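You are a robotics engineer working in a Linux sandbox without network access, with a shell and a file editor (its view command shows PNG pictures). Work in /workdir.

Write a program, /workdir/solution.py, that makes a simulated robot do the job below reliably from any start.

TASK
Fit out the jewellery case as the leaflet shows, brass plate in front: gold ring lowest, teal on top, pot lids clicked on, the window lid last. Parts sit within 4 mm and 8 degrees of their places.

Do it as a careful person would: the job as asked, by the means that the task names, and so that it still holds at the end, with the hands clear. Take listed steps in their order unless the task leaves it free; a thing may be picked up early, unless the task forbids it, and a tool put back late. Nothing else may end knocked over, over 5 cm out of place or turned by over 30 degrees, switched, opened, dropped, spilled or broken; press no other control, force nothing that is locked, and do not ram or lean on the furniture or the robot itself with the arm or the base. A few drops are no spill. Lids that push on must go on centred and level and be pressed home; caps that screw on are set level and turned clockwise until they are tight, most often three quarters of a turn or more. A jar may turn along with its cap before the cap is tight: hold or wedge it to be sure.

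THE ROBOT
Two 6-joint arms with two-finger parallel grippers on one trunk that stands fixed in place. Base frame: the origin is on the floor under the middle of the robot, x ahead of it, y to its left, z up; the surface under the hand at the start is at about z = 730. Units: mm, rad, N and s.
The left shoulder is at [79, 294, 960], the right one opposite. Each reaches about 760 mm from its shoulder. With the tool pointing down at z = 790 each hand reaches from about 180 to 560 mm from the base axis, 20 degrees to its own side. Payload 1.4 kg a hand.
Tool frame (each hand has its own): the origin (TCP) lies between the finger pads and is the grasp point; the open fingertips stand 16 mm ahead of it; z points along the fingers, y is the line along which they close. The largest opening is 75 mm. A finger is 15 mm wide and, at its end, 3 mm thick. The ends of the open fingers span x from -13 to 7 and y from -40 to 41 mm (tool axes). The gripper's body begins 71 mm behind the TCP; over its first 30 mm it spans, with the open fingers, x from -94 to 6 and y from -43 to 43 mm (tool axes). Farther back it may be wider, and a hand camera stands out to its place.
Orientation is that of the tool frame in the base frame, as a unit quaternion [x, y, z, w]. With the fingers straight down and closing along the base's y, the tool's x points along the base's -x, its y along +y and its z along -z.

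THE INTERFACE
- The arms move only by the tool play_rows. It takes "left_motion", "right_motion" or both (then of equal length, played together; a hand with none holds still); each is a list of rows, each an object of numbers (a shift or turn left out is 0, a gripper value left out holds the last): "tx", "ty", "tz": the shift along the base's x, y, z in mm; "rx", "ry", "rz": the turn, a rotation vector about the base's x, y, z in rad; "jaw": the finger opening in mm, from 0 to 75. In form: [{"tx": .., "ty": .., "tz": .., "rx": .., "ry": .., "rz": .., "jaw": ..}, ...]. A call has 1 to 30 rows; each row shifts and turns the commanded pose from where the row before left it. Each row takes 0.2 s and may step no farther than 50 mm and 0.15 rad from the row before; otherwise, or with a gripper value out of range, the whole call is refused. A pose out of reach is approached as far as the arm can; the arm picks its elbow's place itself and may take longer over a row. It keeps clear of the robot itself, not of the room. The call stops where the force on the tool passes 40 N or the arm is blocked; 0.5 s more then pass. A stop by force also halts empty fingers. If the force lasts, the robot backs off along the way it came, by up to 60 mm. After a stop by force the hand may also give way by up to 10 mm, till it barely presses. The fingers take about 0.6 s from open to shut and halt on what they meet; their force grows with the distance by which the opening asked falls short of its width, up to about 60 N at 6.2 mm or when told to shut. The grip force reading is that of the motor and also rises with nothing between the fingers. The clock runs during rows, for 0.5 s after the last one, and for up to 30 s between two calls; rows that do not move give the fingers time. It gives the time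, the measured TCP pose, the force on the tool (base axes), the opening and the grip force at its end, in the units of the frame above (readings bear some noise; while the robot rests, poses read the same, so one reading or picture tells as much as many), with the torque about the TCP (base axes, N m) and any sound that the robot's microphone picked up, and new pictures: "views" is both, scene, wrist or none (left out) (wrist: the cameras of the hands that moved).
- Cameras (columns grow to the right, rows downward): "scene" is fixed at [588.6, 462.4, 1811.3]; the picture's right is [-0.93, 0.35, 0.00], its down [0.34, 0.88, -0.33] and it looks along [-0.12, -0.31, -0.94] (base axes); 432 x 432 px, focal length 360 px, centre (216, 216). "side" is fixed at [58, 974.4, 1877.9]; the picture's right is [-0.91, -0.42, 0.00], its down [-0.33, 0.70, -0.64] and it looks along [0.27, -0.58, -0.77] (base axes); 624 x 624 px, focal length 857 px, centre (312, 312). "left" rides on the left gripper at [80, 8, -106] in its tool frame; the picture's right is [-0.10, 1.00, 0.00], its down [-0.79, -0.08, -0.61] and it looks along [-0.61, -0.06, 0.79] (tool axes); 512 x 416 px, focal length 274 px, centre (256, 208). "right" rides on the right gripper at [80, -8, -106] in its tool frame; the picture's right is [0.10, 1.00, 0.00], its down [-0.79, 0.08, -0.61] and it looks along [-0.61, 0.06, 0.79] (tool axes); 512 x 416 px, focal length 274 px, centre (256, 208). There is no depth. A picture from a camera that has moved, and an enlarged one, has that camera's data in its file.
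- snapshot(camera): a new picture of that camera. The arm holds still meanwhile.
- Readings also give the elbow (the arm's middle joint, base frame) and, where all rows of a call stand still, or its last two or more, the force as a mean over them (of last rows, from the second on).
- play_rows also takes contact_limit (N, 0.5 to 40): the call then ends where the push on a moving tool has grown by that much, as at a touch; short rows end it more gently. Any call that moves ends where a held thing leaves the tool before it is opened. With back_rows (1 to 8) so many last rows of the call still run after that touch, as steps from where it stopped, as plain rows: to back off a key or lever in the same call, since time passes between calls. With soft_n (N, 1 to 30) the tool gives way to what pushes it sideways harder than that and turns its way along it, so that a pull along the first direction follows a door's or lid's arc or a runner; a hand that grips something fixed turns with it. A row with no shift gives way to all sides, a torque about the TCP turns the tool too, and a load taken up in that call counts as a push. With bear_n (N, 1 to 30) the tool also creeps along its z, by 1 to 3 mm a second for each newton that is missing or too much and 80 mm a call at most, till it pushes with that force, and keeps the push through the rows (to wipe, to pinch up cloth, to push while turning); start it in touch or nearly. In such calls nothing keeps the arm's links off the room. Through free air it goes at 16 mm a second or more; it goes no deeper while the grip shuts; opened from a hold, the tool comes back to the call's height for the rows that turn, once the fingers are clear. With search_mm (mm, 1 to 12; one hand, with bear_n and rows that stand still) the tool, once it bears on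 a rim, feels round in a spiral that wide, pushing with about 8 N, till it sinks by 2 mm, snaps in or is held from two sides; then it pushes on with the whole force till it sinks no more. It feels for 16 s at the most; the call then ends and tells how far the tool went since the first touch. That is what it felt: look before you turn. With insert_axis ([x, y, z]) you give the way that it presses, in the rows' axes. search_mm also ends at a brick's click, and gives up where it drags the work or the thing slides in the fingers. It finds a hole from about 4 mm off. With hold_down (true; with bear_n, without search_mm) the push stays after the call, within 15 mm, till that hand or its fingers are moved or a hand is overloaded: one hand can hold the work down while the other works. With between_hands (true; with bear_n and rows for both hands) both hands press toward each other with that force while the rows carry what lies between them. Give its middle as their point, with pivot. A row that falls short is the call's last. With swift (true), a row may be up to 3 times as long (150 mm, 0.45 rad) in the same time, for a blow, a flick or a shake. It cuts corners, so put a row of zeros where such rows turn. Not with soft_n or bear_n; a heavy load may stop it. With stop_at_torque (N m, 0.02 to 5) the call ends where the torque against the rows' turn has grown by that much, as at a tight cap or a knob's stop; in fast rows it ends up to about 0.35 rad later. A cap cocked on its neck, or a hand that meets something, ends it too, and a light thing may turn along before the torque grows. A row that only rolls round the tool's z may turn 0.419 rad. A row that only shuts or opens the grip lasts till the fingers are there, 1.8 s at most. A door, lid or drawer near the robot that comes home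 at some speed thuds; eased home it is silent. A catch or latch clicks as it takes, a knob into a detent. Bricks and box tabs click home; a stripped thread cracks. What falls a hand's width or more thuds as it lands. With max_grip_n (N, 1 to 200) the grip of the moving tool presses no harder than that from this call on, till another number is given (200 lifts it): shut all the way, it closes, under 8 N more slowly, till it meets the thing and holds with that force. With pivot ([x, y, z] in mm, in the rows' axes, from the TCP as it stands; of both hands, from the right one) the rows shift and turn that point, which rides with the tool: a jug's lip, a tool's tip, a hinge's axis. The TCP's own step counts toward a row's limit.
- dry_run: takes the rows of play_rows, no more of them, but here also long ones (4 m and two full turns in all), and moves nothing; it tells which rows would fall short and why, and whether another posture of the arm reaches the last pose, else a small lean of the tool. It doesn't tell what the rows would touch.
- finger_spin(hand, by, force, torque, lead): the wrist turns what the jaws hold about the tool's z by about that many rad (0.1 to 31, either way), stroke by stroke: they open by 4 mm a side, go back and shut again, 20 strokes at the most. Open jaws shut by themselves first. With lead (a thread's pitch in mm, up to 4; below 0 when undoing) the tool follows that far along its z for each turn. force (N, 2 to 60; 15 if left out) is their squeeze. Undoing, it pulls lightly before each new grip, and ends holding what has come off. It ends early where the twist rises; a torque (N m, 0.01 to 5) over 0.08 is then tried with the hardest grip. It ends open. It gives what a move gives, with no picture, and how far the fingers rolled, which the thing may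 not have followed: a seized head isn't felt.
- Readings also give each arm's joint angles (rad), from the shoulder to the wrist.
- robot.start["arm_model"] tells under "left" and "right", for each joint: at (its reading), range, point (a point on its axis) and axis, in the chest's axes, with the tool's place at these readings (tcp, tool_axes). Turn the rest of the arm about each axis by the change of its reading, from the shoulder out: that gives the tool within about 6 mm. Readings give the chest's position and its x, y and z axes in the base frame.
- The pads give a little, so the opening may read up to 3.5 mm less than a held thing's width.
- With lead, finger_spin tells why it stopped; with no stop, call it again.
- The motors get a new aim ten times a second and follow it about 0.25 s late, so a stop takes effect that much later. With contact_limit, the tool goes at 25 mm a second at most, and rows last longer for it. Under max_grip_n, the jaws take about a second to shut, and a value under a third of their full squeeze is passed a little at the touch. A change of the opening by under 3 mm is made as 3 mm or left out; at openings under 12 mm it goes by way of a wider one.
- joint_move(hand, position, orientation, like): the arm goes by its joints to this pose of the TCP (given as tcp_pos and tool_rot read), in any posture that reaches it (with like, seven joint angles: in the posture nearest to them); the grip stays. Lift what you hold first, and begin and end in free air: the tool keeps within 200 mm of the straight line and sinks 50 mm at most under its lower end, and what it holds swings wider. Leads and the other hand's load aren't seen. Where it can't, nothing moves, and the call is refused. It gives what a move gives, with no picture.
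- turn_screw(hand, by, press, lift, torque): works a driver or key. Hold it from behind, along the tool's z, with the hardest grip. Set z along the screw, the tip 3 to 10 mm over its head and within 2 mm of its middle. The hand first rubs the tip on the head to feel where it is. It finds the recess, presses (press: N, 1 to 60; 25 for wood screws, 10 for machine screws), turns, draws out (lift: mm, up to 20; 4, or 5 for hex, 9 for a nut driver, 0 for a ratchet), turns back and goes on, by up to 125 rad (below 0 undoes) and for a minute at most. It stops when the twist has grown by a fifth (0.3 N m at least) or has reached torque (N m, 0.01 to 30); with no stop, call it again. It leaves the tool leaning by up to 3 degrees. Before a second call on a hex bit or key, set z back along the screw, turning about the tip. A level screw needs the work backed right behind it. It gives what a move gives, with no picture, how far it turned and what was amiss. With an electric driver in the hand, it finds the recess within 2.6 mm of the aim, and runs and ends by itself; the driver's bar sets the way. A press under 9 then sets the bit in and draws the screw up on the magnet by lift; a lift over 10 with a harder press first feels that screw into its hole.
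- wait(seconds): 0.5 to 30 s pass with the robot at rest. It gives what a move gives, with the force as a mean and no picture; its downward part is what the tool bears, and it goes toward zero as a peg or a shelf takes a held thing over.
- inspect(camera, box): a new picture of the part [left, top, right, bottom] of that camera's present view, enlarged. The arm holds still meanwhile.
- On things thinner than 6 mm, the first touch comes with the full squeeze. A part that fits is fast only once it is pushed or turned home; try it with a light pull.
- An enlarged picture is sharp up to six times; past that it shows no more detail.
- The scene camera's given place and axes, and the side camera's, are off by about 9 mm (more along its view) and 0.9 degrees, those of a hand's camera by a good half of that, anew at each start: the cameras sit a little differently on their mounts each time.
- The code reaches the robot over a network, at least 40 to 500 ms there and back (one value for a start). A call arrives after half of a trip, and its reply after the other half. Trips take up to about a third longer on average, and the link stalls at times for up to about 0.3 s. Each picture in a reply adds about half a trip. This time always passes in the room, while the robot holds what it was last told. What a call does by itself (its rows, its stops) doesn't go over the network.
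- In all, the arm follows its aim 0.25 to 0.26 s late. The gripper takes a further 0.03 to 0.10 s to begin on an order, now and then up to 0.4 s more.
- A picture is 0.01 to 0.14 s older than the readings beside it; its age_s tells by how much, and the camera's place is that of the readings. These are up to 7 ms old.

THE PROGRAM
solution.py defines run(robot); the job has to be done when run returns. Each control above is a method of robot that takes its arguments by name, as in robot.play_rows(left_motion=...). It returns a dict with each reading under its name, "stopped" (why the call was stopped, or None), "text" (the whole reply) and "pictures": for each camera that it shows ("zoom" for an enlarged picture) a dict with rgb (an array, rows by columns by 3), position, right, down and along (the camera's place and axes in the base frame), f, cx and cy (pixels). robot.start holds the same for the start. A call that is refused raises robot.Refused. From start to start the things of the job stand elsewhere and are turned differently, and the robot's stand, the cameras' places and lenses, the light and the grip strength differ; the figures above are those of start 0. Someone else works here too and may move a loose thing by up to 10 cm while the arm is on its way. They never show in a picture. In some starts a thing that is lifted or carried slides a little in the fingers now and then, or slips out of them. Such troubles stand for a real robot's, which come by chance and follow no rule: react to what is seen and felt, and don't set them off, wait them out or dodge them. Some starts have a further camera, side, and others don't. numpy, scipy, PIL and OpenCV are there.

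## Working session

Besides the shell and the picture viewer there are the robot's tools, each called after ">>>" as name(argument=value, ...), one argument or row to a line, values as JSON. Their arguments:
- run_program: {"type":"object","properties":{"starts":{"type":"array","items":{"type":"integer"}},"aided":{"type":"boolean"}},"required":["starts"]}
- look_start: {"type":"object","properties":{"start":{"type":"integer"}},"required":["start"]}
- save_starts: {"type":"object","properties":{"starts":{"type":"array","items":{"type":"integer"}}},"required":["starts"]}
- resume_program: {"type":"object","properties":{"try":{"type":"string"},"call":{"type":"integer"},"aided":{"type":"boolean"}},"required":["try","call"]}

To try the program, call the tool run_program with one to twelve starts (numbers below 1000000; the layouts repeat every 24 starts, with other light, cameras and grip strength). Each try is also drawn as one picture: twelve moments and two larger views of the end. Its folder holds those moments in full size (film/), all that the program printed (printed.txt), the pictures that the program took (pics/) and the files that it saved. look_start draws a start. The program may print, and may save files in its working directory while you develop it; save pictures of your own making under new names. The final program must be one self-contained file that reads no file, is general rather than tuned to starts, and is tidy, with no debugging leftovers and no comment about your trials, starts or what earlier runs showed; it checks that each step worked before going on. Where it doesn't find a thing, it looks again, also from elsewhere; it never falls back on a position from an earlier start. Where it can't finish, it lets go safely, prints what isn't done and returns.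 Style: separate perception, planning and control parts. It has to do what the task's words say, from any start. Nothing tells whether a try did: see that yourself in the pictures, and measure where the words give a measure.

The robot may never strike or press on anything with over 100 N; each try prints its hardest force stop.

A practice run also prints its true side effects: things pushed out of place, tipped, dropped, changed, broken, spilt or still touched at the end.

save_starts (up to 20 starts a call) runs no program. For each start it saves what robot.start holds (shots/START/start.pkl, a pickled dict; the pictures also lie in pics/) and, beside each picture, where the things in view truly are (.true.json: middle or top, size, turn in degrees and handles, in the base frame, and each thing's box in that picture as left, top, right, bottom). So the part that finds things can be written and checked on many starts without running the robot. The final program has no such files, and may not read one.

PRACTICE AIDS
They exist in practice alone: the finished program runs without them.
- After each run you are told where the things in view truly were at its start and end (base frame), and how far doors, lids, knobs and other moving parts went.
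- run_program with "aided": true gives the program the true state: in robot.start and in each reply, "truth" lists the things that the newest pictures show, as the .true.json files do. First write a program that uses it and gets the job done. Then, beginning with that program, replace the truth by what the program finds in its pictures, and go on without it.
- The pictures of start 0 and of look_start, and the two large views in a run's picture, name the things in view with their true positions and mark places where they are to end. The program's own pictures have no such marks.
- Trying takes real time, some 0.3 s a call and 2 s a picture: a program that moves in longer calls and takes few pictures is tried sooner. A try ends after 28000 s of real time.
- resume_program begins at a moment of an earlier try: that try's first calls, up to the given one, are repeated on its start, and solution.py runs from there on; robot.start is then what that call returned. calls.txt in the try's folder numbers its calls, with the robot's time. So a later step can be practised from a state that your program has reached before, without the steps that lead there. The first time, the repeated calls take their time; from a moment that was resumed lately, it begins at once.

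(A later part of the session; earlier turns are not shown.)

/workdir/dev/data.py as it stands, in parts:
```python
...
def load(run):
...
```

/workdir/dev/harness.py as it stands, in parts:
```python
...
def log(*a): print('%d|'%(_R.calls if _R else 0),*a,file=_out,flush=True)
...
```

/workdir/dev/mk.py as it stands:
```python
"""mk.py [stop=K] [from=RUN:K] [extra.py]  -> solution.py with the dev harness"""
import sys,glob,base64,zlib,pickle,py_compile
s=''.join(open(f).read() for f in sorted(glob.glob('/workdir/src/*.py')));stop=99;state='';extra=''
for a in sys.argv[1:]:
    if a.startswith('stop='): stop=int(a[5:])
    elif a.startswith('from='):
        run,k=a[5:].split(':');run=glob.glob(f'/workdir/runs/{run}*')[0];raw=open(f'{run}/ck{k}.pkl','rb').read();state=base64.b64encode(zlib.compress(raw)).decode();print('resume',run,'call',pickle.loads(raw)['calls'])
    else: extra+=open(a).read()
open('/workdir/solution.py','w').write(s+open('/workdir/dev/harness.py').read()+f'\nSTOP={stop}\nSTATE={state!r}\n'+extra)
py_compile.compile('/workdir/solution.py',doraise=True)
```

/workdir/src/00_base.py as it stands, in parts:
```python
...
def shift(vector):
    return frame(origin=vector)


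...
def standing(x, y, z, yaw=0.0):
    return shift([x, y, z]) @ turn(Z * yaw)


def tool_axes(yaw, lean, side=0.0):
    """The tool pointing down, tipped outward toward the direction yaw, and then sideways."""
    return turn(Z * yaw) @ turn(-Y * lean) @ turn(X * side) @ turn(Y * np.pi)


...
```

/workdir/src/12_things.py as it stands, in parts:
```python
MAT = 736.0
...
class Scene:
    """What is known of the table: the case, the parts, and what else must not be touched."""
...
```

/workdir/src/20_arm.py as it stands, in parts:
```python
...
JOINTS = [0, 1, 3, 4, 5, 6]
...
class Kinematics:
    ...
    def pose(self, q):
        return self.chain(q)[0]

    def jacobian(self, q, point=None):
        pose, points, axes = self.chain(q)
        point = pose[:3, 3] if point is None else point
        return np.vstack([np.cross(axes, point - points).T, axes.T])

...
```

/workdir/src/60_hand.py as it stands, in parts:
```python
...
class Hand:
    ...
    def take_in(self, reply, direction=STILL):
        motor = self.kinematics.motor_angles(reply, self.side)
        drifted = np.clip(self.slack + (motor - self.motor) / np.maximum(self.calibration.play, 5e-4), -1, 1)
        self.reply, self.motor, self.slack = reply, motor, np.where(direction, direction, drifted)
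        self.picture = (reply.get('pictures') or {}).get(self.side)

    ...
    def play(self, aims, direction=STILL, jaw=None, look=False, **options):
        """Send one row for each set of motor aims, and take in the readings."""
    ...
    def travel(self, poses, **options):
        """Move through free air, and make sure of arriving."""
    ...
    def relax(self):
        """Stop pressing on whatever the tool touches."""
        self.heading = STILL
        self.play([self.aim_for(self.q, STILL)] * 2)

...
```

```bash
cd /workdir; awk -F'|' '$1>=328 && $1<=446' runs/024_start3/out.txt | cut -c1-120 | head -150
```

```text
328|   case 69 713 [-0.1  2.1 -1.1  1.0 -5.1  6.0]
328|  examine white pot right 68 254 [ 0.6 -1.2  0.4 -0.0  0.2  0.0]
328| === 14 green pot lid  sim 609 real 1030 cpu 167
328|  plan green pot lid R w44 o64 s15/15 h0 t0 c0.4
329|   spot green pot lid 78 108 [-0.7  0.1 -4.9  0.1  0.7 -0.4]
329|   spot red pot lid 42 99 [-0.7 -1.7 -3.9 -0.6  0.2 -0.0]
329|   spot white pot lid 81 123 [-0.1  2.5 -0.3  0.4  0.7 -0.2]
332|   spot green pot lid 51 193 [ 0.6  0.5 -0.2  0.7  0.3 -0.5]
334|    trim 2 [-0.1 -0.3 -0.2 -3.6  6.3 -4.8]
335|    sink 2.4 [ 2.6  1.3  1.8  4.3 -9.4 -3.5] 2.6
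336|    sink 0.8 [-2.6 -1.0 -0.8 -5.5 10.2  5.1] 3.1
337|   gap 42.6 of 44 27.7
340|   helper [-147.2  251.7  127.4]
343|   case 67 2142 [-0.4 -1.2  0.9  3.9  0.5 -0.2]
344|   case 61 447 [ 1.0 -2.3  1.5 15.1 -3.8 13.0]
344|   load 47 410 [  0.1  -0.2   1.3   5.8 -27.7  -2.5] gap 42.6
344|   onto 54 388 [-0.9 -0.2 -0.7 12.9  0.4  0.7]
344|   line up [ -1.4  -2.7 -33.5 -12.4  23.2   0.2]
348|    trim 2 [ 0.3  0.6  1.7 -4.1 -2.9  7.0]
350|   case 63 1803 [-0.0 -1.1 -0.4  1.4 -0.7 -1.3]
351|   case 64 532 [  1.3   0.8   0.2 -16.1   0.7  -0.9]
351|   load 63 406 [ 1.7 -0.0 -2.1  8.1 18.3 -3.7] gap 42.6
351|   onto 55 247 [ 0.2  0.1  0.2  9.9 -7.4  0.5]
351|   line up [ 1.5  1.0 -1.5 16.7 -9.2 -0.1]
354|    trim 2 [-0.6 -0.4 -0.2  2.2  0.3 -1.9]
355|    sink 8.2 [ 0.2  0.1 -1.5  1.9 -0.2  0.7] -1.2
356|    sink 6.8 [-2.4 -1.6 -3.1 -8.0 12.0  1.2] -1.9
357|    sink 6.3 [ -2.7  -1.8  -4.0 -11.4  14.9   5.3] -0.5
358|    sink 6.0 [ -2.1  -1.6  -2.7 -14.8  17.9   8.9] 0.4
359|    sink 5.8 [ -1.9  -1.5  -2.8 -16.1  19.6   8.9] 1.2
361|   case 59 1759 [-0.2 -0.0 -0.4 -1.7  0.2  0.8]
362|   case 63 532 [  1.9   0.5   0.6 -15.0   0.2  -2.3]
362|   load 61 376 [-0.0  0.0 -0.0  4.2  2.6 -1.9] gap 42.6
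362|   onto 41 203 [ 0.5  0.1  0.6  9.9  3.6  0.9]
362|    rub [-1.5 -1.6] [ 0.0] [ 0.3] 1.2
363|    rub [-0.6 -0.9] [-0.9] [ 0.3] 4.41
364|    rub [-0.8 -0.3] [-1.0] [ 0.6] 4.99
365|    rub [-0.2 -0.3] [-0.7] [ 0.6] 5.06
366|    rub [-0.4  0.1] [-0.7] [ 0.9] 5.27
366|    rub [-1.6  0.0] [-0.7] [ 0.6] 5.27
367|    rub [-0.8 -0.1] [-0.8] [ 0.6] 5.31
368|    rub [-0.8 -0.1] [-0.9] [ 0.9] 5.36
369|    rub [-0.3 -0.2] [-0.9] [ 0.9] 6.19
370|    rub [ 0.2  0.2] [-1.0] [ 0.9] 5.69
370|    rub [ 1.3  1.5] [-1.0] [ 0.6] 5.69
371|    rub [ 0.5  0.9] [-0.9] [ 0.6] 5.89
372|    rub [ 0.3  0.5] [-1.0] [ 0.9] 6.9
373|    rub [ 0.1  0.2] [-0.8] [ 0.9] 6.13
373|    rub [ 1.4 -0.9] [-0.8] [ 0.6] 6.13
374|    rub [ 0.9 -0.2] [-0.9] [ 0.6] 6.24
375|    rub [ 0.2 -0.3] [-0.7] [ 0.6] 5.61
376|    rub [ 0.2  0.2] [-0.9] [ 0.6] 5.38
376|    rub [-1.0 -1.1] [-0.9] [ 0.3] 5.38
377|    rub [-0.6 -0.8] [-0.8] [ 0.3] 4.94
378|    rub [-0.2 -0.5] [-1.0] [ 0.3] 5.05
379|    rub [-0.1 -0.4] [-1.0] [ 0.6] 5.22
380|    rub [-0.0 -0.3] [-1.1] [ 0.9] 5.59
380|    rub [-2.3  0.7] [-1.1] [ 0.6] 5.59
381|    rub [-1.7  0.6] [-0.9] [ 0.6] 5.22
382|    rub [-1.5  0.5] [-1.0] [ 0.9] 5.34
383|    rub [-0.8  0.3] [-1.0] [ 0.9] 5.65
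384|    rub [-0.2 -0.1] [-1.2] [ 0.9] 5.26
384|    rub [ 4.2  0.1] [-1.2] [ 0.6] 5.26
385|    rub [ 3.1 -0.0] [-1.3] [ 0.6] 5.69
386|    rub [ 2.6  0.1] [-1.2] [ 0.6] 6.22
387|    rub [ 2.3  0.2] [-1.1] [ 0.9] 5.97
388|    rub [ 1.9  0.2] [-1.1] [ 0.9] 6.27
389|    rub [ 1.4  0.1] [-0.9] [ 0.9] 6.08
390|    rub [ 1.0 -0.2] [-0.8] [ 0.9] 6.02
391|    rub [ 0.5 -0.3] [-0.8] [ 0.9] 7.15
392|   line up [-2.1 -0.7  7.5 -1.5 23.8  1.3]
394|    trim 1 [-0.3  0.3 -0.4 -0.9 -3.8  2.7]
396|   case 62 1814 [ 0.9  1.0  0.8  1.5 -1.4  0.4]
397|   case 66 503 [  0.4   0.4   0.2 -14.9   1.5  -1.0]
397|   load 59 402 [ -0.2   0.0  -0.0   1.9 -35.6  -0.9] gap 42.6
397|   onto 55 252 [-0.1  0.2 -0.4  3.6 -9.0 -0.3]
397|   line up [  0.0   1.2  -1.9 -24.2  20.5   0.2]
398|    trim 1 [ -0.2   0.4   0.5 -16.2   3.5  -0.2]
399|    sink 7.0 [  0.1  -0.3  -1.0 -14.4  -6.6  11.1] 1.4
400|    sink 6.4 [ -1.6  -1.2  -3.9 -15.1  -4.1   7.1] 2.4
401|    sink 6.4 [ -2.0  -1.1  -2.9 -13.8  -6.0   7.6] 3.5
402|    sink 5.9 [ -1.5  -0.6  -2.5 -12.5  -7.4   7.1] 4.0
404|   case 59 1841 [-0.5 -1.1 -0.9 -2.3  2.1 -0.8]
405|   case 62 525 [  1.7   0.9   0.6 -14.2  -0.5  -1.3]
405|   load 64 375 [-0.1 -0.0  0.0 -5.3  2.8  2.1] gap 42.6
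405|   onto 44 225 [  0.2   0.2   0.4   3.8  12.7   1.2]
405|    rub [-1.6 -1.5] [ 0.0] [ 0.3] 4.0
406|    rub [-1.3 -1.3] [-0.3] [ 0.6] 4.78
407|    rub [-0.2 -0.5] [-0.3] [ 0.6] 5.03
408|    rub [-0.5  0.0] [-0.5] [ 0.9] 4.19
409|    rub [ 0.5  0.0] [-0.8] [ 0.9] 4.82
409|    rub [-0.7 -0.1] [-0.8] [ 0.6] 4.82
410|    rub [-0.7 -0.1] [-0.6] [ 0.9] 4.94
411|    rub [ 0.1  0.1] [-0.7] [ 0.9] 5.12
411|    rub [ 1.3  1.4] [-0.7] [ 0.6] 5.12
412|    rub [ 0.4  0.7] [-0.6] [ 0.6] 4.7
413|    rub [ 0.1  0.5] [-0.6] [ 0.9] 5.46
414|    rub [-0.4 -0.1] [-1.0] [ 0.9] 7.6
414|    rub [ 0.9 -1.2] [-1.0] [ 0.6] 7.6
415|    rub [ 0.3 -0.6] [-0.9] [ 0.6] 7.06
416|    rub [ 0.1 -0.4] [-0.9] [ 0.9] 6.9
417|    rub [-0.5 -0.6] [-0.5] [ 1.2] 5.62
417|    rub [-1.7 -1.8] [-0.5] [ 0.9] 5.62
418|    rub [-0.2 -0.7] [-1.0] [ 0.9] 5.41
419|    rub [-0.1 -0.2] [-1.2] [ 0.9] 5.46
419|    rub [-2.4  0.9] [-1.2] [ 0.6] 5.46
420|    rub [-1.7  0.3] [-1.1] [ 0.6] 6.45
421|    rub [-1.6  0.4] [-1.1] [ 0.9] 6.4
422|    rub [-1.2  0.2] [-1.1] [ 0.9] 6.81
423|    rub [-1.1  0.4] [-1.3] [ 1.2] 6.87
424|    rub [ 0.0 -0.2] [-0.8] [ 1.2] 5.5
424|    rub [ 4.4  0.0] [-0.8] [ 0.9] 5.5
425|    rub [ 2.7 -0.0] [-0.9] [ 0.9] 5.29
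426|    rub [ 2.2  0.2] [-1.1] [ 0.9] 6.27
427|    rub [ 0.9 -0.2] [-0.4] [ 0.9] 5.61
428|    rub [ 0.2 -0.4] [-1.0] [ 0.9] 6.32
428|   line up [ -2.0  -0.5   7.5  -8.3 -10.3   1.1]
432|    trim 2 [-2.1 -1.7 -1.7 -4.1 19.4  3.9]
434|   case 62 1940 [-0.3  0.4  0.6  1.4 -1.3  1.0]
435|   case 49 509 [  8.0  -6.7  -5.9 -16.9 -16.9  -8.6]
435|   load 54 404 [  0.4  -0.0  -0.9 -11.3 -16.0   4.2] gap 42.6
435|   onto 76 275 [-0.1 -0.1 -1.2 -1.5  2.1  0.1]
435|   line up [ -2.0  -0.9  -4.1 -22.5  20.4   0.2]
437|    trim 1 [ 0.3  0.0  0.9  8.9 -1.3 -4.8]
438|    sink 8.7 [ 0.9  0.5 -3.2 11.7 -3.5 -6.4] 0.7
439|    sink 4.8 [-0.2 -0.2 -0.5 13.6 -5.5 -8.3] 0.4
440|    sink 3.6 [ -0.7  -0.6  -3.3  17.2  -9.7 -10.3] 2.0
441|    sink 3.5 [ -0.8  -0.6  -3.5  17.8  -9.3 -13.9] 3.2
442|    sink 3.2 [ -0.5  -0.3  -2.7  18.5 -10.3 -13.9] 4.4
443|    sink 3.1 [ -0.9  -0.7  -2.9  19.5 -11.6 -14.1] 4.8
445|   case 62 1713 [ 0.4  0.3 -0.2 -3.5 -0.5  0.6]
446|   case 67 454 [  1.5   1.2  -0.4 -10.9   2.7  -0.2]
446|   load 64 355 [-0.6  0.0  0.9  4.4 -4.3 -1.6] gap 42.6
446|   onto 74 145 [ 0.5  0.3  0.3 -0.1  3.8  0.2]
446|   seated [  0.4   0.5   1.2 -16.1   5.6   0.0]
```

```bash
cd /workdir; awk '/=== 3/{exit} {print}' runs/021_start9/out.txt | grep -vE "case |helper|plan" | cut -c1-110 | head -150
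```

```text
28| === 0 long divider  sim 0 real 1 cpu 0
30|   rack 79 707 [-3.0  0.6 -1.4  0.4  0.4  0.7]
32|   rack 76 753 [ 0.1  0.1  0.5  0.0 -0.2  0.0]
32|    trim 0 [ 0.3 -0.1  0.2  1.2 -1.2 -1.9]
33|    sink 14.4 [ 0.7 -0.5  0.1 -0.8 -5.0 -4.0] 3.3
34|    sink 9.6 [ 0.3  0.7  0.7  2.1 -4.6  2.7] 3.0
35|    sink 4.8 [-0.1  0.3 -0.5  1.5  2.4  2.6] 2.5
36|    sink 0.0 [-0.4  0.2  0.2  3.7  0.1  2.5] 3.6
37|   gap 4.3 of 5 56.1
44|   load 65 429 [-5.0  0.2 -0.3 -0.6 -6.6  3.0] gap 4.3
49|   load 66 437 [-0.0  0.0 -0.1 -0.4 -0.6  0.3] gap 4.3
49|   line up [  2.6  -0.7 -14.9  -2.0  -2.6  -1.2]
53|    trim 2 [ 1.7 -1.1  3.6 -3.0  0.9 -5.1]
55|   load 67 446 [-0.0  0.0  0.1 -0.3 -3.0 -0.7] gap 4.3
55|   line up [ 1.6 -1.0  2.7 -0.7 -0.8 -4.5]
58|    trim 2 [ 0.8 -0.7  1.5  1.7  2.3  3.9]
59|    sink 16.9 [ 2.0 -0.3  0.7  2.6 -5.4 -2.4] 1.7
60|    sink 13.5 [ 0.3  0.4 -0.4  3.8 -1.5  2.3] 2.2
61|    sink 10.1 [-2.0  1.0 -1.1  4.1  6.2  2.3] 2.6
62|    sink 6.7 [-0.1 -0.2  0.2 -0.3 -0.9  0.6] 1.9
63|    sink 3.4 [-1.0  0.0 -1.1  1.5  5.3 -2.9] 3.2
64|    sink 0.0 [ 1.0 -0.2  1.6  0.9 -4.4  0.4] 1.4
66|   load 64 436 [ 0.2  0.0  0.4 -1.2  1.9 -0.5] gap 4.3
66|   line up [ 0.8 -0.5  2.0 -0.9 -5.6 -0.5]
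68|    trim 2 [ 0.2  0.0  0.3  2.4 -1.5 -0.1]
69|    sink 29.1 [-0.9  0.6 -2.9  5.8  3.9 -0.1] -2.4
70|    sink 25.4 [ 0.5 -0.3  0.6  4.5  1.8 -0.1] 3.1
71|    sink 21.8 [ 0.5 -0.3 -0.2  3.5  0.2 -0.1] 2.3
72|    sink 18.2 [ 0.6 -0.3  1.5  1.3 -3.4 -0.1] 1.7
73|    sink 14.5 [ 0.7 -0.2  0.9  0.8 -5.9 -0.0] 1.3
74|    sink 10.9 [-0.4  0.3 -2.0  3.2 -0.7 -0.0] 3.0
75|    sink 7.3 [-0.1  0.1  0.3  3.6  0.3 -0.0] 2.3
76|    sink 3.6 [ 0.2 -0.2  0.8  1.2 -2.9 -0.0] 2.7
77|    sink 0.0 [-0.4 -0.2 -0.9  0.4 -1.3 -0.0] 3.0
79|   load 78 286 [ 0.0  0.0  0.1 -1.7 -0.2  0.9] gap 4.3
79|   seated [ 0.6  0.2 -0.4 -2.0  5.4 -2.7]
84|  examine long divider 78 202 [ 0.3  1.3  1.1  0.7 -0.3 -0.1]
84| === 1 short divider  sim 226 real 145 cpu 12
87|   rack 75 587 [-0.6  8.3  0.2  0.3  0.1  0.1]
88|   rack 69 563 [-0.7 -0.8  0.2  0.0  0.0 -0.0]
90|   rack 79 591 [ 0.8  1.2 -0.4 -0.1 -0.0  0.0]
90|    trim 0 [ 0.3  0.4 -0.1  0.1  1.0 -1.3]
91|    sink 14.7 [ 2.3  1.7  1.5  1.6 -8.5  1.4] 3.1
92|    sink 9.8 [-1.3 -1.2 -0.8 -8.2  4.5  1.3] 1.9
93|    sink 4.9 [-0.1  0.8 -0.4  0.3  0.7  1.4] 2.6
94|    sink 0.0 [-0.2  0.3  0.0  2.4 -1.4  0.1] 3.3
95|   gap 3.9 of 5 56.4
101|   load 68 376 [  4.4   0.3   0.0  -3.7 -11.1   3.9] gap 3.9
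106|   load 70 372 [-0.2  0.0 -0.1  1.9  0.5 -0.1] gap 3.9
106|   line up [ -0.1   0.1 -15.0  -2.4  -2.8   4.1]
110|    trim 2 [-2.4  1.1 -1.7  4.6 18.0 -3.0]
112|   load 67 373 [-0.2  0.0 -0.1  1.1  0.5 -0.8] gap 3.9
112|   line up [-1.7  0.3 -2.7  1.2 13.4 -3.1]
115|    trim 2 [ 0.3 -0.2  1.1  3.7 11.2  0.4]
116|    sink 17.2 [ 0.8 -0.3  0.3  0.3  7.1 -7.0] 1.9
117|    sink 13.7 [ 1.3 -0.6  1.9 -1.6  1.1 -3.2] 1.3
118|    sink 10.3 [-0.1  0.3 -0.9  4.3  5.7  3.5] 2.6
119|    sink 6.9 [-0.2  0.4 -0.7  2.1  3.8  0.7] 2.7
120|    sink 3.4 [ 0.1  0.2 -0.1  1.1  1.8  0.4] 2.3
121|    sink 0.0 [ 0.7 -0.8  0.3 -4.5 -0.5 -2.6] 1.6
123|   load 68 367 [ 0.1  0.1  0.5 -2.5  1.9 -0.6] gap 3.9
123|   line up [ 0.6 -0.7  1.2  0.4 -3.4 -0.8]
126|    trim 2 [-0.5  1.2 -0.7  9.5  1.0 -1.2]
127|    sink 30.0 [-0.5  1.0 -3.0  8.3  2.5 -1.2] -1.0
128|    sink 26.2 [-0.4 -0.3 -0.3  6.1 10.9 -1.4] -1.4
129|    sink 22.5 [ 0.3 -0.2 -0.2  6.0  7.3 -2.9] 3.2
130|    sink 18.7 [ 0.2 -0.2  1.7  5.2  4.5 -1.2] 2.8
131|    sink 15.0 [ 1.1 -0.5  1.9  3.1 -0.8 -1.1] 3.1
132|    sink 11.2 [ 0.2 -0.1 -1.2  5.3  3.0  0.6] 1.2
133|    sink 7.5 [-0.1  0.2 -0.6  6.4  1.8  2.8] 2.5
134|    sink 3.7 [ 0.1  0.0  1.2  3.7 -1.2  0.6] 1.8
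135|    sink 0.0 [ 0.4 -0.3 -0.8  0.8 -3.1 -2.7] 5.1
137|   load 70 306 [-0.4 -0.0 -0.3  1.0 -3.7 -0.3] gap 3.9
137|   seated [ 0.0  0.3  0.2  2.6 -0.1  1.9]
142|  examine short divider 89 128 [ 0.7  0.3  0.4  0.0  0.0  0.1]
142| === 2 short divider  sim 321 real 283 cpu 20
144|   rack 80 521 [ 0.2 -0.1  0.1 -0.2  0.3 -0.2]
145|    TEXT None [] []
146|   rack 67 513 [ 0.2  0.3  0.8  0.2  0.0 -0.1]
151|    trim 4 [  0.8  -0.4   1.2 -12.8   7.6  -2.9]
152|    sink 13.5 [  0.1  -1.2  -1.0 -12.9   7.8  -2.9] 3.1
153|    sink 9.0 [ 1.1  0.0 -0.5 -6.0  2.1 -2.0] 2.8
154|    sink 4.5 [ 1.5  0.5  0.7 -2.1 -1.2 -1.6] 2.7
155|    sink 0.0 [ 2.3  1.7  0.6  1.6 -2.8 -1.8] 2.5
156|   gap 3.9 of 5 56.3
159|    off goal [  19.9 -105.1    5.8   42.7  -23.3   16.6]
159|    restart left [ 421.2  179.4  888.5]
164|   load 68 357 [ 2.7  0.3  0.5 -4.5 -5.8  0.3] gap 3.9
164|   line up [  2.3   2.0 -16.3  -3.7   7.8  -5.0]
168|    trim 2 [-0.5 -0.3  1.2  8.5  1.0 -2.0]
170|   load 72 356 [-0.2  0.0 -0.5  4.2 -3.1  1.1] gap 3.9
170|   line up [-0.1  0.2 -0.3 12.8  0.9  1.4]
173|    trim 2 [-0.4  0.4  0.3  2.5 12.5 -3.0]
174|    sink 17.9 [ 1.4 -0.7  1.3 -1.4  1.5  3.8] 1.9
175|    sink 14.3 [ 0.1 -0.4 -1.8 -1.4  6.5  4.1] 2.7
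176|    sink 10.7 [-0.1  0.2  2.5 -3.6  0.4 -3.9] 2.5
177|    sink 7.1 [-0.1  0.1 -0.8 -3.4  1.0 -0.2] 2.7
178|    sink 3.6 [ 0.1  0.2 -2.2 -3.5  2.3  0.5] 2.5
179|    sink 0.0 [ 0.6 -0.1  2.2 -5.7 -2.0  0.5] 1.8
181|   load 70 353 [-0.0  0.1  0.6 -4.9  2.2 -0.3] gap 3.9
181|   line up [ 0.0 -0.8  2.8 -9.6 -3.9 -1.6]
184|    trim 2 [-0.3  0.9 -0.6  0.4  4.6  2.7]
185|    sink 29.8 [-0.5  0.4 -1.4 -0.4  9.3  2.1] -2.0
186|    sink 26.1 [ 0.8 -0.1  1.3 -5.0  1.5 -2.7] 2.1
187|    sink 22.4 [-0.6 -0.1  0.9 -5.3  5.1  0.8] 3.4
188|    sink 18.6 [-0.4  0.3 -0.5 -3.7  4.4  1.2] 2.4
189|    sink 14.9 [ 1.1  0.2  0.1 -4.5 -2.9  1.2] 3.0
190|    sink 11.2 [ 0.5  0.3 -0.2 -4.6 -2.1  1.4] 3.5
191|    sink 7.5 [ 0.7  0.1  0.6 -7.8 -4.6  2.1] 2.9
192|    sink 3.7 [-0.5  0.3 -0.8 -6.2  2.7  2.1] 1.9
193|    sink 0.0 [-0.0 -0.0 -1.4 -6.9  6.5  2.8] 4.5
195|   load 74 300 [ 0.1 -0.0  0.2  1.7 -3.7 -0.3] gap 3.9
195|   seated [ 0.2 -0.1  0.6  5.2 -7.5 -3.7]
200|  examine short divider 89 131 [ 0.8 -0.2 -0.3  0.1  0.0 -0.3]
```

```bash
cd /workdir; cat > tmp/c1.py <<'E'
import pickle,glob,numpy as np
np.set_printoptions(precision=2,suppress=True,linewidth=200)
C=[c for f in glob.glob('runs/02[45]_start*/creeps.pkl') for c in pickle.load(open(f,'rb')) if '025' in f or True]
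print(len(C))
H=np.array([c[2]*np.ones(6) for c in C]);M0=np.array([c[3] for c in C]);S=np.array([c[6] for c in C]);M1=np.array([c[7] for c in C]);A0=np.array([c[4] for c in C]);A1=np.array([c[8] for c in C])
D=(M1-M0)*1e3
for j in range(6):
    for name,sel in (('sh moved',np.abs(D[:,1])>2),('sh still',np.abs(D[:,1])<.5)):
        k=(S[:,j]==0)&(H[:,j]!=0)&sel
        if k.sum():
            d=D[k,j]*H[k,j];print(j,name,k.sum(),'unused: pct',np.percentile(d,[2,10,50,75,90,98]))
for j in range(6):
    k=(S[:,j]!=0)&(np.sign(S[:,j])==H[:,j])&(np.abs(S[:,j])<.008);d=(D[k,j]-S[k,j]*1e3)*H[k,j];print(j,'same',k.sum(),np.percentile(d,[2,10,25,50,75,90,98]))
    Q0=np.array([c[5] for c in C]);Q1=np.array([c[9] for c in C])
    k=(S[:,j]!=0)&(np.sign(S[:,j])!=H[:,j])&(np.abs(S[:,j])<.008);d=((Q1-Q0)[k,j]-S[k,j])*1e3*np.sign(S[k,j]);print(j,'rev ',k.sum(),np.percentile(d,[2,10,25,50,75,90,98]))
E
python3 tmp/c1.py
```

```text
120
0 sh moved 24 unused: pct [-0.13 -0.    0.25  0.46  0.8   1.25]
0 sh still 7 unused: pct [-0.67 -0.45 -0.07  0.78  2.04  3.52]
1 sh moved 2 unused: pct [2.32 2.67 4.4  5.49 6.14 6.49]
1 sh still 14 unused: pct [-0.43 -0.39 -0.2   0.02  0.09  0.19]
2 sh moved 72 unused: pct [-1.94 -0.81  0.65  2.61  6.07 11.06]
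2 sh still 29 unused: pct [-0.43  0.24  3.48  7.56 10.22 12.48]
3 sh moved 22 unused: pct [-2.74 -1.57  1.14  2.68  7.37  9.07]
3 sh still 11 unused: pct [ 0.07  0.11  5.46  8.88 12.05 13.32]
4 sh moved 38 unused: pct [-0.87 -0.67  0.19  0.92  1.93  4.54]
4 sh still 16 unused: pct [-0.6  -0.37  0.32  1.52  2.67  8.25]
5 sh moved 13 unused: pct [0.01 0.02 0.99 1.83 2.2  5.29]
5 sh still 7 unused: pct [0.   0.11 0.31 2.03 2.48 3.01]
0 same 2 [1.93 2.03 2.22 2.54 2.87 3.06 3.16]Traceback (most recent call last):
  File "/workdir/tmp/c1.py", line 15, in <module>
    k=(S[:,j]!=0)&(np.sign(S[:,j])!=H[:,j])&(np.abs(S[:,j])<.008);d=((Q1-Q0)[k,j]-S[k,j])*1e3*np.sign(S[k,j]);print(j,'rev ',k.sum(),np.percentile(d,[2,10,25,50,75,90,98]))
                                                                                                                                     ~~~~~~~~~~~~~^^^^^^^^^^^^^^^^^^^^^^^^^
    return _quantile_unchecked(
        a, q, axis, out, overwrite_input, method, keepdims, weights)
    return _ureduce(a,
                    func=_quantile_ureduce_func,
    ...<5 lines>...
                    overwrite_input=overwrite_input,
                    method=method)
    r = func(a, **kwargs)
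    result = _quantile(arr,
                       quantiles=q,
    ...<2 lines>...
                       out=out,
                       weights=wgt)
    slices_having_nans = np.isnan(arr[-1, ...])
                                  ~~~^^^^^^^^^
IndexError: index -1 is out of bounds for axis 0 with size 0
```

```bash
cd /workdir; cat > tmp/c2.py <<'E'
import pickle,glob,numpy as np
np.set_printoptions(precision=1,suppress=True,linewidth=200,sign=' ',floatmode='fixed',formatter={'float':lambda x:'%5.1f'%x})
for c in pickle.load(open('runs/025_start1/creeps.pkl','rb'))[:45]:
    call,side,h,m0,a0,q0,s,m1,a1,q1=c
    print(call,'lead',(a0-m0)[:5]*1e3,'step',s[:5]*1e3,'daim',(a1-a0)[:5]*1e3,'moved',(m1-m0)[:5]*1e3)
E
python3 tmp/c2.py
```

```text
4 lead [  9.5  24.7  20.5 -25.4  -0.7] step [  3.1   3.4   0.0  -2.9   0.0] daim [  3.1   3.4   0.0  -2.9   0.0] moved [  5.0   2.6   6.1 -15.9   0.1]
5 lead [  7.6  25.4  14.3 -12.4  -0.8] step [  0.0   3.6   0.0   0.0   0.0] daim [  0.0   3.6   0.0   0.0   0.0] moved [  0.0   5.4   3.6  -1.4  -0.2]
6 lead [  7.6  23.7  10.7 -11.0  -0.6] step [  0.0  -6.4   0.0   0.0   0.0] daim [  0.0 -59.3   0.0   0.0   0.0] moved [  0.3  -4.0  -1.9   2.9  -0.5]
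7 lead [  7.2 -31.6  12.6 -13.9  -0.0] step [  0.0   7.9   0.0  -7.9   0.0] daim [  0.0  62.5   0.0  -7.9   0.0] moved [  0.2   4.4   9.1 -11.5   0.3]
8 lead [  7.0  26.5   3.5 -10.2  -0.4] step [  0.0   6.5   0.0  -8.8   0.0] daim [  0.0   6.5   0.0  -8.8   0.0] moved [  0.1   3.8   0.6  -4.0   0.5]
9 lead [  6.9  29.2   2.9 -15.0  -0.8] step [  0.0   2.5   0.0  -5.6   0.0] daim [  0.0   2.5   0.0  -5.6   0.0] moved [  0.4   2.3   0.8  -7.8  -0.4]
12 lead [  0.8  15.6  18.9 -19.6  -1.9] step [  0.0   0.0   0.0   0.0  -4.7] daim [  0.0   0.0   0.0   0.0 -21.0] moved [  0.3   0.1   7.6  -7.2  -3.9]
13 lead [  0.5  15.5  11.4 -12.4 -18.9] step [  0.0  -7.0   0.0   0.0  -4.4] daim [  0.0 -52.0   0.0   0.0  -4.4] moved [ -1.3  -3.7  -1.3   2.5  -5.9]
14 lead [  1.8 -32.8  12.7 -14.9 -17.4] step [  0.0  -6.9   0.0  -1.3   0.0] daim [  0.0  -6.9   0.0  -1.3   0.0] moved [  0.8  -6.1  -0.2   0.2  -1.1]
15 lead [  1.1 -33.6  12.8 -16.4 -16.3] step [  0.0   8.9   0.0  -9.1   0.0] daim [  0.0  65.9   0.0  -9.1   0.0] moved [  0.6  13.7   3.3  -9.8   0.6]
16 lead [  0.5  18.6   9.5 -15.7 -16.9] step [  0.0   8.9   0.0 -10.2   0.0] daim [  0.0   8.9   0.0 -10.2   0.0] moved [  0.1   6.8   1.0 -15.6  -0.4]
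17 lead [  0.4  20.8   8.5 -10.3 -16.5] step [  0.0   2.8   0.0   0.0  -0.4] daim [  0.0   2.8   0.0   0.0  -0.4] moved [ -0.2   3.9   0.6  -0.1  -1.4]
20 lead [  0.2  23.7  21.8 -22.5   1.1] step [  0.0   2.9   0.0   0.0   6.8] daim [  0.0   2.9   0.0   0.0  22.4] moved [ -0.5   0.2   9.9  -7.5   2.3]
21 lead [  0.7  26.3  11.9 -14.9  21.1] step [  0.0   0.0   0.0  -3.2   6.8] daim [  0.0   0.0   0.0  -3.2   6.8] moved [ -0.5   0.7   2.3  -5.2   2.0]
22 lead [  1.2  25.6   9.5 -12.9  25.9] step [  0.0   0.0   0.0  -1.6   4.9] daim [  0.0   0.0   0.0  -1.6   4.9] moved [  1.0   1.4   1.0  -1.0  11.5]
23 lead [  0.2  24.2   8.5 -13.5  19.4] step [  0.0   6.9   0.0  -6.4   0.0] daim [  0.0   6.9   0.0  -6.4   0.0] moved [ -0.9   3.8  -0.4  -2.9   1.8]
24 lead [  1.1  27.4   8.9 -17.0  17.5] step [  0.0   5.9   0.0  -5.0   0.0] daim [  0.0   5.9   0.0  -5.0   0.0] moved [  0.0   0.5   0.6  -7.7   0.1]
25 lead [  1.1  32.9   8.4 -14.3  17.4] step [  0.0   6.4   0.0   0.0  -6.9] daim [  0.0   6.4   0.0   0.0 -45.1] moved [  0.6  12.4   1.5  -3.8 -10.3]
28 lead [ 10.0  14.5  19.3 -19.4  19.7] step [  0.0   9.0   0.0  -3.9   0.0] daim [  0.0   9.0   0.0  -3.9   0.0] moved [  1.3   5.0   7.1 -11.0   1.9]
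29 lead [  8.6  18.5  12.2 -12.4  17.8] step [  0.0   9.7   0.0  -7.3   0.5] daim [  0.0   9.7   0.0  -7.3   0.5] moved [  0.2  10.0   0.0  -2.8   0.2]
30 lead [  8.4  18.2  12.2 -16.8  18.1] step [  0.0   1.8   0.0  -5.9   0.0] daim [  0.0   1.8   0.0  -5.9   0.0] moved [ -0.1   0.5   0.9 -11.7   0.1]
33 lead [ -6.2  15.9  19.2 -24.2 -16.6] step [  0.0   0.0   0.0  -3.4  -2.2] daim [  0.0   0.0   0.0  -3.4  -2.2] moved [  0.2  -0.3   7.7 -17.1   0.0]
34 lead [ -6.4  16.2  11.5 -10.5 -18.8] step [  0.0   8.8   0.0  -3.4  -1.8] daim [  0.0   8.8   0.0  -3.4  -1.8] moved [ -1.1   5.0   0.0  -1.3  -8.8]
35 lead [ -5.3  20.0  11.5 -12.6 -11.8] step [  0.0   8.9   0.0  -4.1   0.0] daim [  0.0   8.9   0.0  -4.1   0.0] moved [ -0.2   6.7   0.7  -3.9  -0.2]
36 lead [ -5.1  22.2  10.9 -12.8 -11.7] step [  0.0   6.1   0.0  -3.4   0.0] daim [  0.0   6.1   0.0  -3.4   0.0] moved [ -0.1   9.6   0.7  -2.0   0.9]
39 lead [  1.0 -41.7  16.8 -18.2  17.3] step [  0.0   0.0   0.0   0.0  -5.7] daim [  0.0   0.0   0.0   0.0 -45.9] moved [ -0.3  -0.1   5.4  -2.6 -15.1]
40 lead [  1.3 -41.6  11.4 -15.6 -13.5] step [  0.0  -3.5   0.0  -2.3   0.0] daim [  0.0  -3.5   0.0  -2.3   0.0] moved [  0.5  -5.9   7.8  -6.7   0.5]
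41 lead [  0.8 -39.2   3.5 -11.2 -14.0] step [  0.0   6.3   0.0  -6.1   0.0] daim [  0.0  73.0   0.0  -6.1   0.0] moved [ -0.7   4.8   6.5  -7.0  -0.8]
42 lead [  1.6  29.0  -3.0 -10.4 -13.2] step [  0.0   6.4   0.0  -7.4   0.0] daim [  0.0   6.4   0.0  -7.4   0.0] moved [  0.0   2.2  -2.0 -11.3   0.8]
43 lead [  1.5  33.1  -1.0  -6.5 -14.0] step [  0.0   6.2   0.0   0.0  -5.8] daim [  0.0   6.2   0.0   0.0  -5.8] moved [  0.4  16.8   2.8  -2.4  -3.1]
47 lead [  6.7  21.0  22.8 -28.6  13.4] step [  0.0   2.0   0.0   0.0   5.9] daim [  0.0   2.0   0.0   0.0   5.9] moved [  0.8   0.2  12.0 -12.0   3.5]
48 lead [  5.9  22.9  10.8 -16.5  15.9] step [  0.0   0.0   0.0  -4.2   5.1] daim [  0.0   0.0   0.0  -4.2   5.1] moved [ -0.1   0.1   0.6  -2.0   3.3]
49 lead [  6.0  22.8  10.2 -18.7  17.7] step [  0.0   0.0   0.0  -3.2   2.1] daim [  0.0   0.0   0.0  -3.2   2.1] moved [  0.0   0.6  -0.5  -8.8   3.8]
50 lead [  6.0  22.2  10.7 -13.1  16.0] step [  0.0   7.4   0.0   0.0   0.0] daim [  0.0   7.4   0.0   0.0   0.0] moved [  0.7   4.1   0.4  -0.2  -0.4]
51 lead [  5.3  25.5  10.2 -13.0  16.3] step [  0.0   7.1   0.0  -0.9   0.0] daim [  0.0   7.1   0.0  -0.9   0.0] moved [ -0.1   7.7  -0.1   0.0   0.2]
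52 lead [  5.4  24.9  10.3 -13.9  16.1] step [  0.0   2.3   0.0  -2.5   0.0] daim [  0.0   2.3   0.0  -2.5   0.0] moved [  0.8   4.0   0.1  -0.0   0.2]
55 lead [ -1.1  20.5  20.3 -20.1 -17.9] step [  0.0   4.3   0.0   0.0   5.8] daim [  0.0   4.3   0.0   0.0  34.7] moved [  0.1   1.3   5.6  -3.9   5.6]
56 lead [ -1.2  23.5  14.7 -16.3  11.2] step [  0.0   8.2   0.0  -5.0   0.0] daim [  0.0   8.2   0.0  -5.0   0.0] moved [  0.2   3.9   5.4  -8.7   0.1]
57 lead [ -1.3  27.8   9.3 -12.5  11.1] step [  0.0   8.1   0.0  -5.9   0.0] daim [  0.0   8.1   0.0  -5.9   0.0] moved [ -0.1  11.8  -0.5  -3.7  -0.4]
58 lead [ -1.2  24.1   9.8 -14.7  11.5] step [  0.0   0.0   0.0  -4.0   0.0] daim [  0.0   0.0   0.0  -4.0   0.0] moved [  0.1   0.7  -0.0  -1.9   0.1]
61 lead [ -0.6   1.5  20.2 -23.1 -17.8] step [  0.0   5.0   0.0   0.0   0.0] daim [  0.0  31.7   0.0   0.0   0.0] moved [  0.4   0.9  19.8 -16.9  -0.5]
62 lead [ -1.0  32.4   0.4  -6.2 -17.3] step [  0.0  -4.7   0.0   0.0   0.0] daim [  0.0 -68.6   0.0   0.0   0.0] moved [ -0.8   1.0   0.0  -0.2  -1.6]
63 lead [ -0.3 -37.2   0.4  -6.0 -15.7] step [  0.0  -4.1   0.0   0.0   0.0] daim [  0.0  -4.1   0.0   0.0   0.0] moved [  0.8  -0.4  -0.3  -0.1   0.2]
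64 lead [ -1.0 -41.0   0.7  -5.9 -15.9] step [  0.0   6.5   0.0  -4.5  -1.7] daim [  0.0  74.2   0.0  -4.5  -1.7] moved [ -0.2   3.8  -0.4   0.3   0.6]
65 lead [ -0.8  29.4   1.1 -10.7 -18.2] step [  0.0   6.4   0.0  -5.5  -2.6] daim [  0.0   6.4   0.0  -5.5  -2.6] moved [  0.5   9.5  -0.8  -4.5  -2.0]
```

```bash
cd /workdir; cat > exp/e12.py <<'E'

def experiment(job):
    job.scene=Scene(standing(600,130,MAT));h=job.hands[0];rec=[];rng=np.random.default_rng(1)
    job.travel(h,shift([480,120,860])@tool_axes(-0.3,0.15))
    def note(tag,r):
        h.take_in(r);F=np.array(r.get('left_mean force',r['left_force']));T=np.array(r['left_ft_torque'])*1e3
        tau=h.kinematics.jacobian(h.motor).T@np.r_[F,T]
        rec.append((tag,h.aim.copy(),h.motor.copy(),F,T,r['time']));log(tag,'aim',(h.aim-base)*1e3,'mot',(h.motor-base)*1e3,'true',(h.motor-base-tau/h.STIFFNESS)*1e3,r['time'])
    def jm(aim):
        h.aim=aim;pose=h.kinematics.pose(aim);like=np.zeros(7);like[JOINTS]=aim*h.kinematics.signs+h.kinematics.ZERO
        return _R.joint_move(hand='left',position=pose[:3,3].tolist(),like=like.tolist(),orientation=Rotation.from_matrix(pose[:3,:3]).as_quat().tolist())
    h.relax();base=h.aim.copy();E=np.eye(6)
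    note('base',h.reply)
    seq=[E[1]*k for k in (2,4,6,8,10,12,8,4,0,-4,-8,-12,0,12,0,-12,0)]+[E[2]*k for k in (2,4,6,8,4,0,-4,-8,0)]+[E[3]*k for k in (3,6,9,0,-9,0)]
    for d in seq:
        h.play([base+d/1e3]*4);note('rows',h.reply)
    for d in [E[1]*0]+[E[1]*k for k in (2,4,8,12,0,-12,0)]+[E[2]*k for k in (2,4,8,0,-8,0)]+[E[3]*k for k in (3,9,0)]:
        r=jm(base+d/1e3);note('jm  ',r);note('wait',_R.wait(seconds=0.5))
    pickle.dump(rec,open('rec.pkl','wb'))
E
python3 dev/mk.py exp/e12.py
```

```text
(no output)
```

>>> run_program(
  starts=[1],
)

```text
start 1: the program ran to its end; ended at 97 s after 69 calls; force stops 0; side effects: none; picture: runs/026_start1/film.png
truly, at the start (base frame, mm): walnut jewellery case middle [544.0, 30.0, 764.0], turned -90.0 degrees; long divider middle [435.0, 310.0, 758.0], turned -90.0 degrees; short divider middle [395.0, 310.0, 758.0], turned -90.0 degrees; short divider middle [355.0, 310.0, 758.0], turned -90.0 degrees; pink ring roll middle [609.0, -271.0, 754.0], turned 162.0 degrees; pink ring roll middle [609.0, -130.0, 754.0], turned -107.0 degrees; pink ring roll middle [693.0, -338.0, 751.0], turned 89.0 degrees; blue watch pillow middle [535.0, -424.0, 754.0], turned -108.0 degrees; black ring post middle [332.0, 129.0, 758.0], turned -153.0 degrees; gold band ring middle [372.0, 10.0, 740.0], turned -92.0 degrees; silver band ring middle [374.0, -87.0, 740.0], turned 35.0 degrees; teal band ring middle [388.0, 59.0, 740.0], turned 100.0 degrees; white earring pot middle [500.0, -245.0, 752.0], turned -90.0 degrees; red earring pot middle [500.0, -330.0, 752.0], turned -90.0 degrees; green earring pot middle [500.0, -160.0, 752.0], turned -90.0 degrees; window lid middle [570.0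, 310.0, 755.0], turned -90.0 degrees
truly, at the end (base frame, mm): walnut jewellery case middle [544.0, 30.0, 764.0], turned -90.0 degrees; long divider middle [435.0, 310.0, 758.0], turned -90.0 degrees; short divider middle [395.0, 310.0, 758.0], turned -90.0 degrees; short divider middle [355.0, 310.0, 758.0], turned -90.0 degrees; pink ring roll middle [609.0, -271.0, 754.0], turned 162.0 degrees; pink ring roll middle [609.0, -130.0, 754.0], turned -107.0 degrees; pink ring roll middle [693.0, -338.0, 751.0], turned 89.0 degrees; blue watch pillow middle [535.0, -424.0, 754.0], turned -108.0 degrees; black ring post middle [332.0, 129.0, 758.0], turned -153.0 degrees; gold band ring middle [372.0, 10.0, 740.0], turned -92.0 degrees; silver band ring middle [374.0, -87.0, 740.0], turned 35.0 degrees; teal band ring middle [388.0, 59.0, 740.0], turned 100.0 degrees; white earring pot middle [500.0, -245.0, 752.0], turned -90.0 degrees; red earring pot middle [500.0, -330.0, 752.0], turned -90.0 degrees; green earring pot middle [500.0, -160.0, 752.0], turned -90.0 degrees; window lid middle [570.0, 310.0, 755.0], turned -90.0 degrees
```

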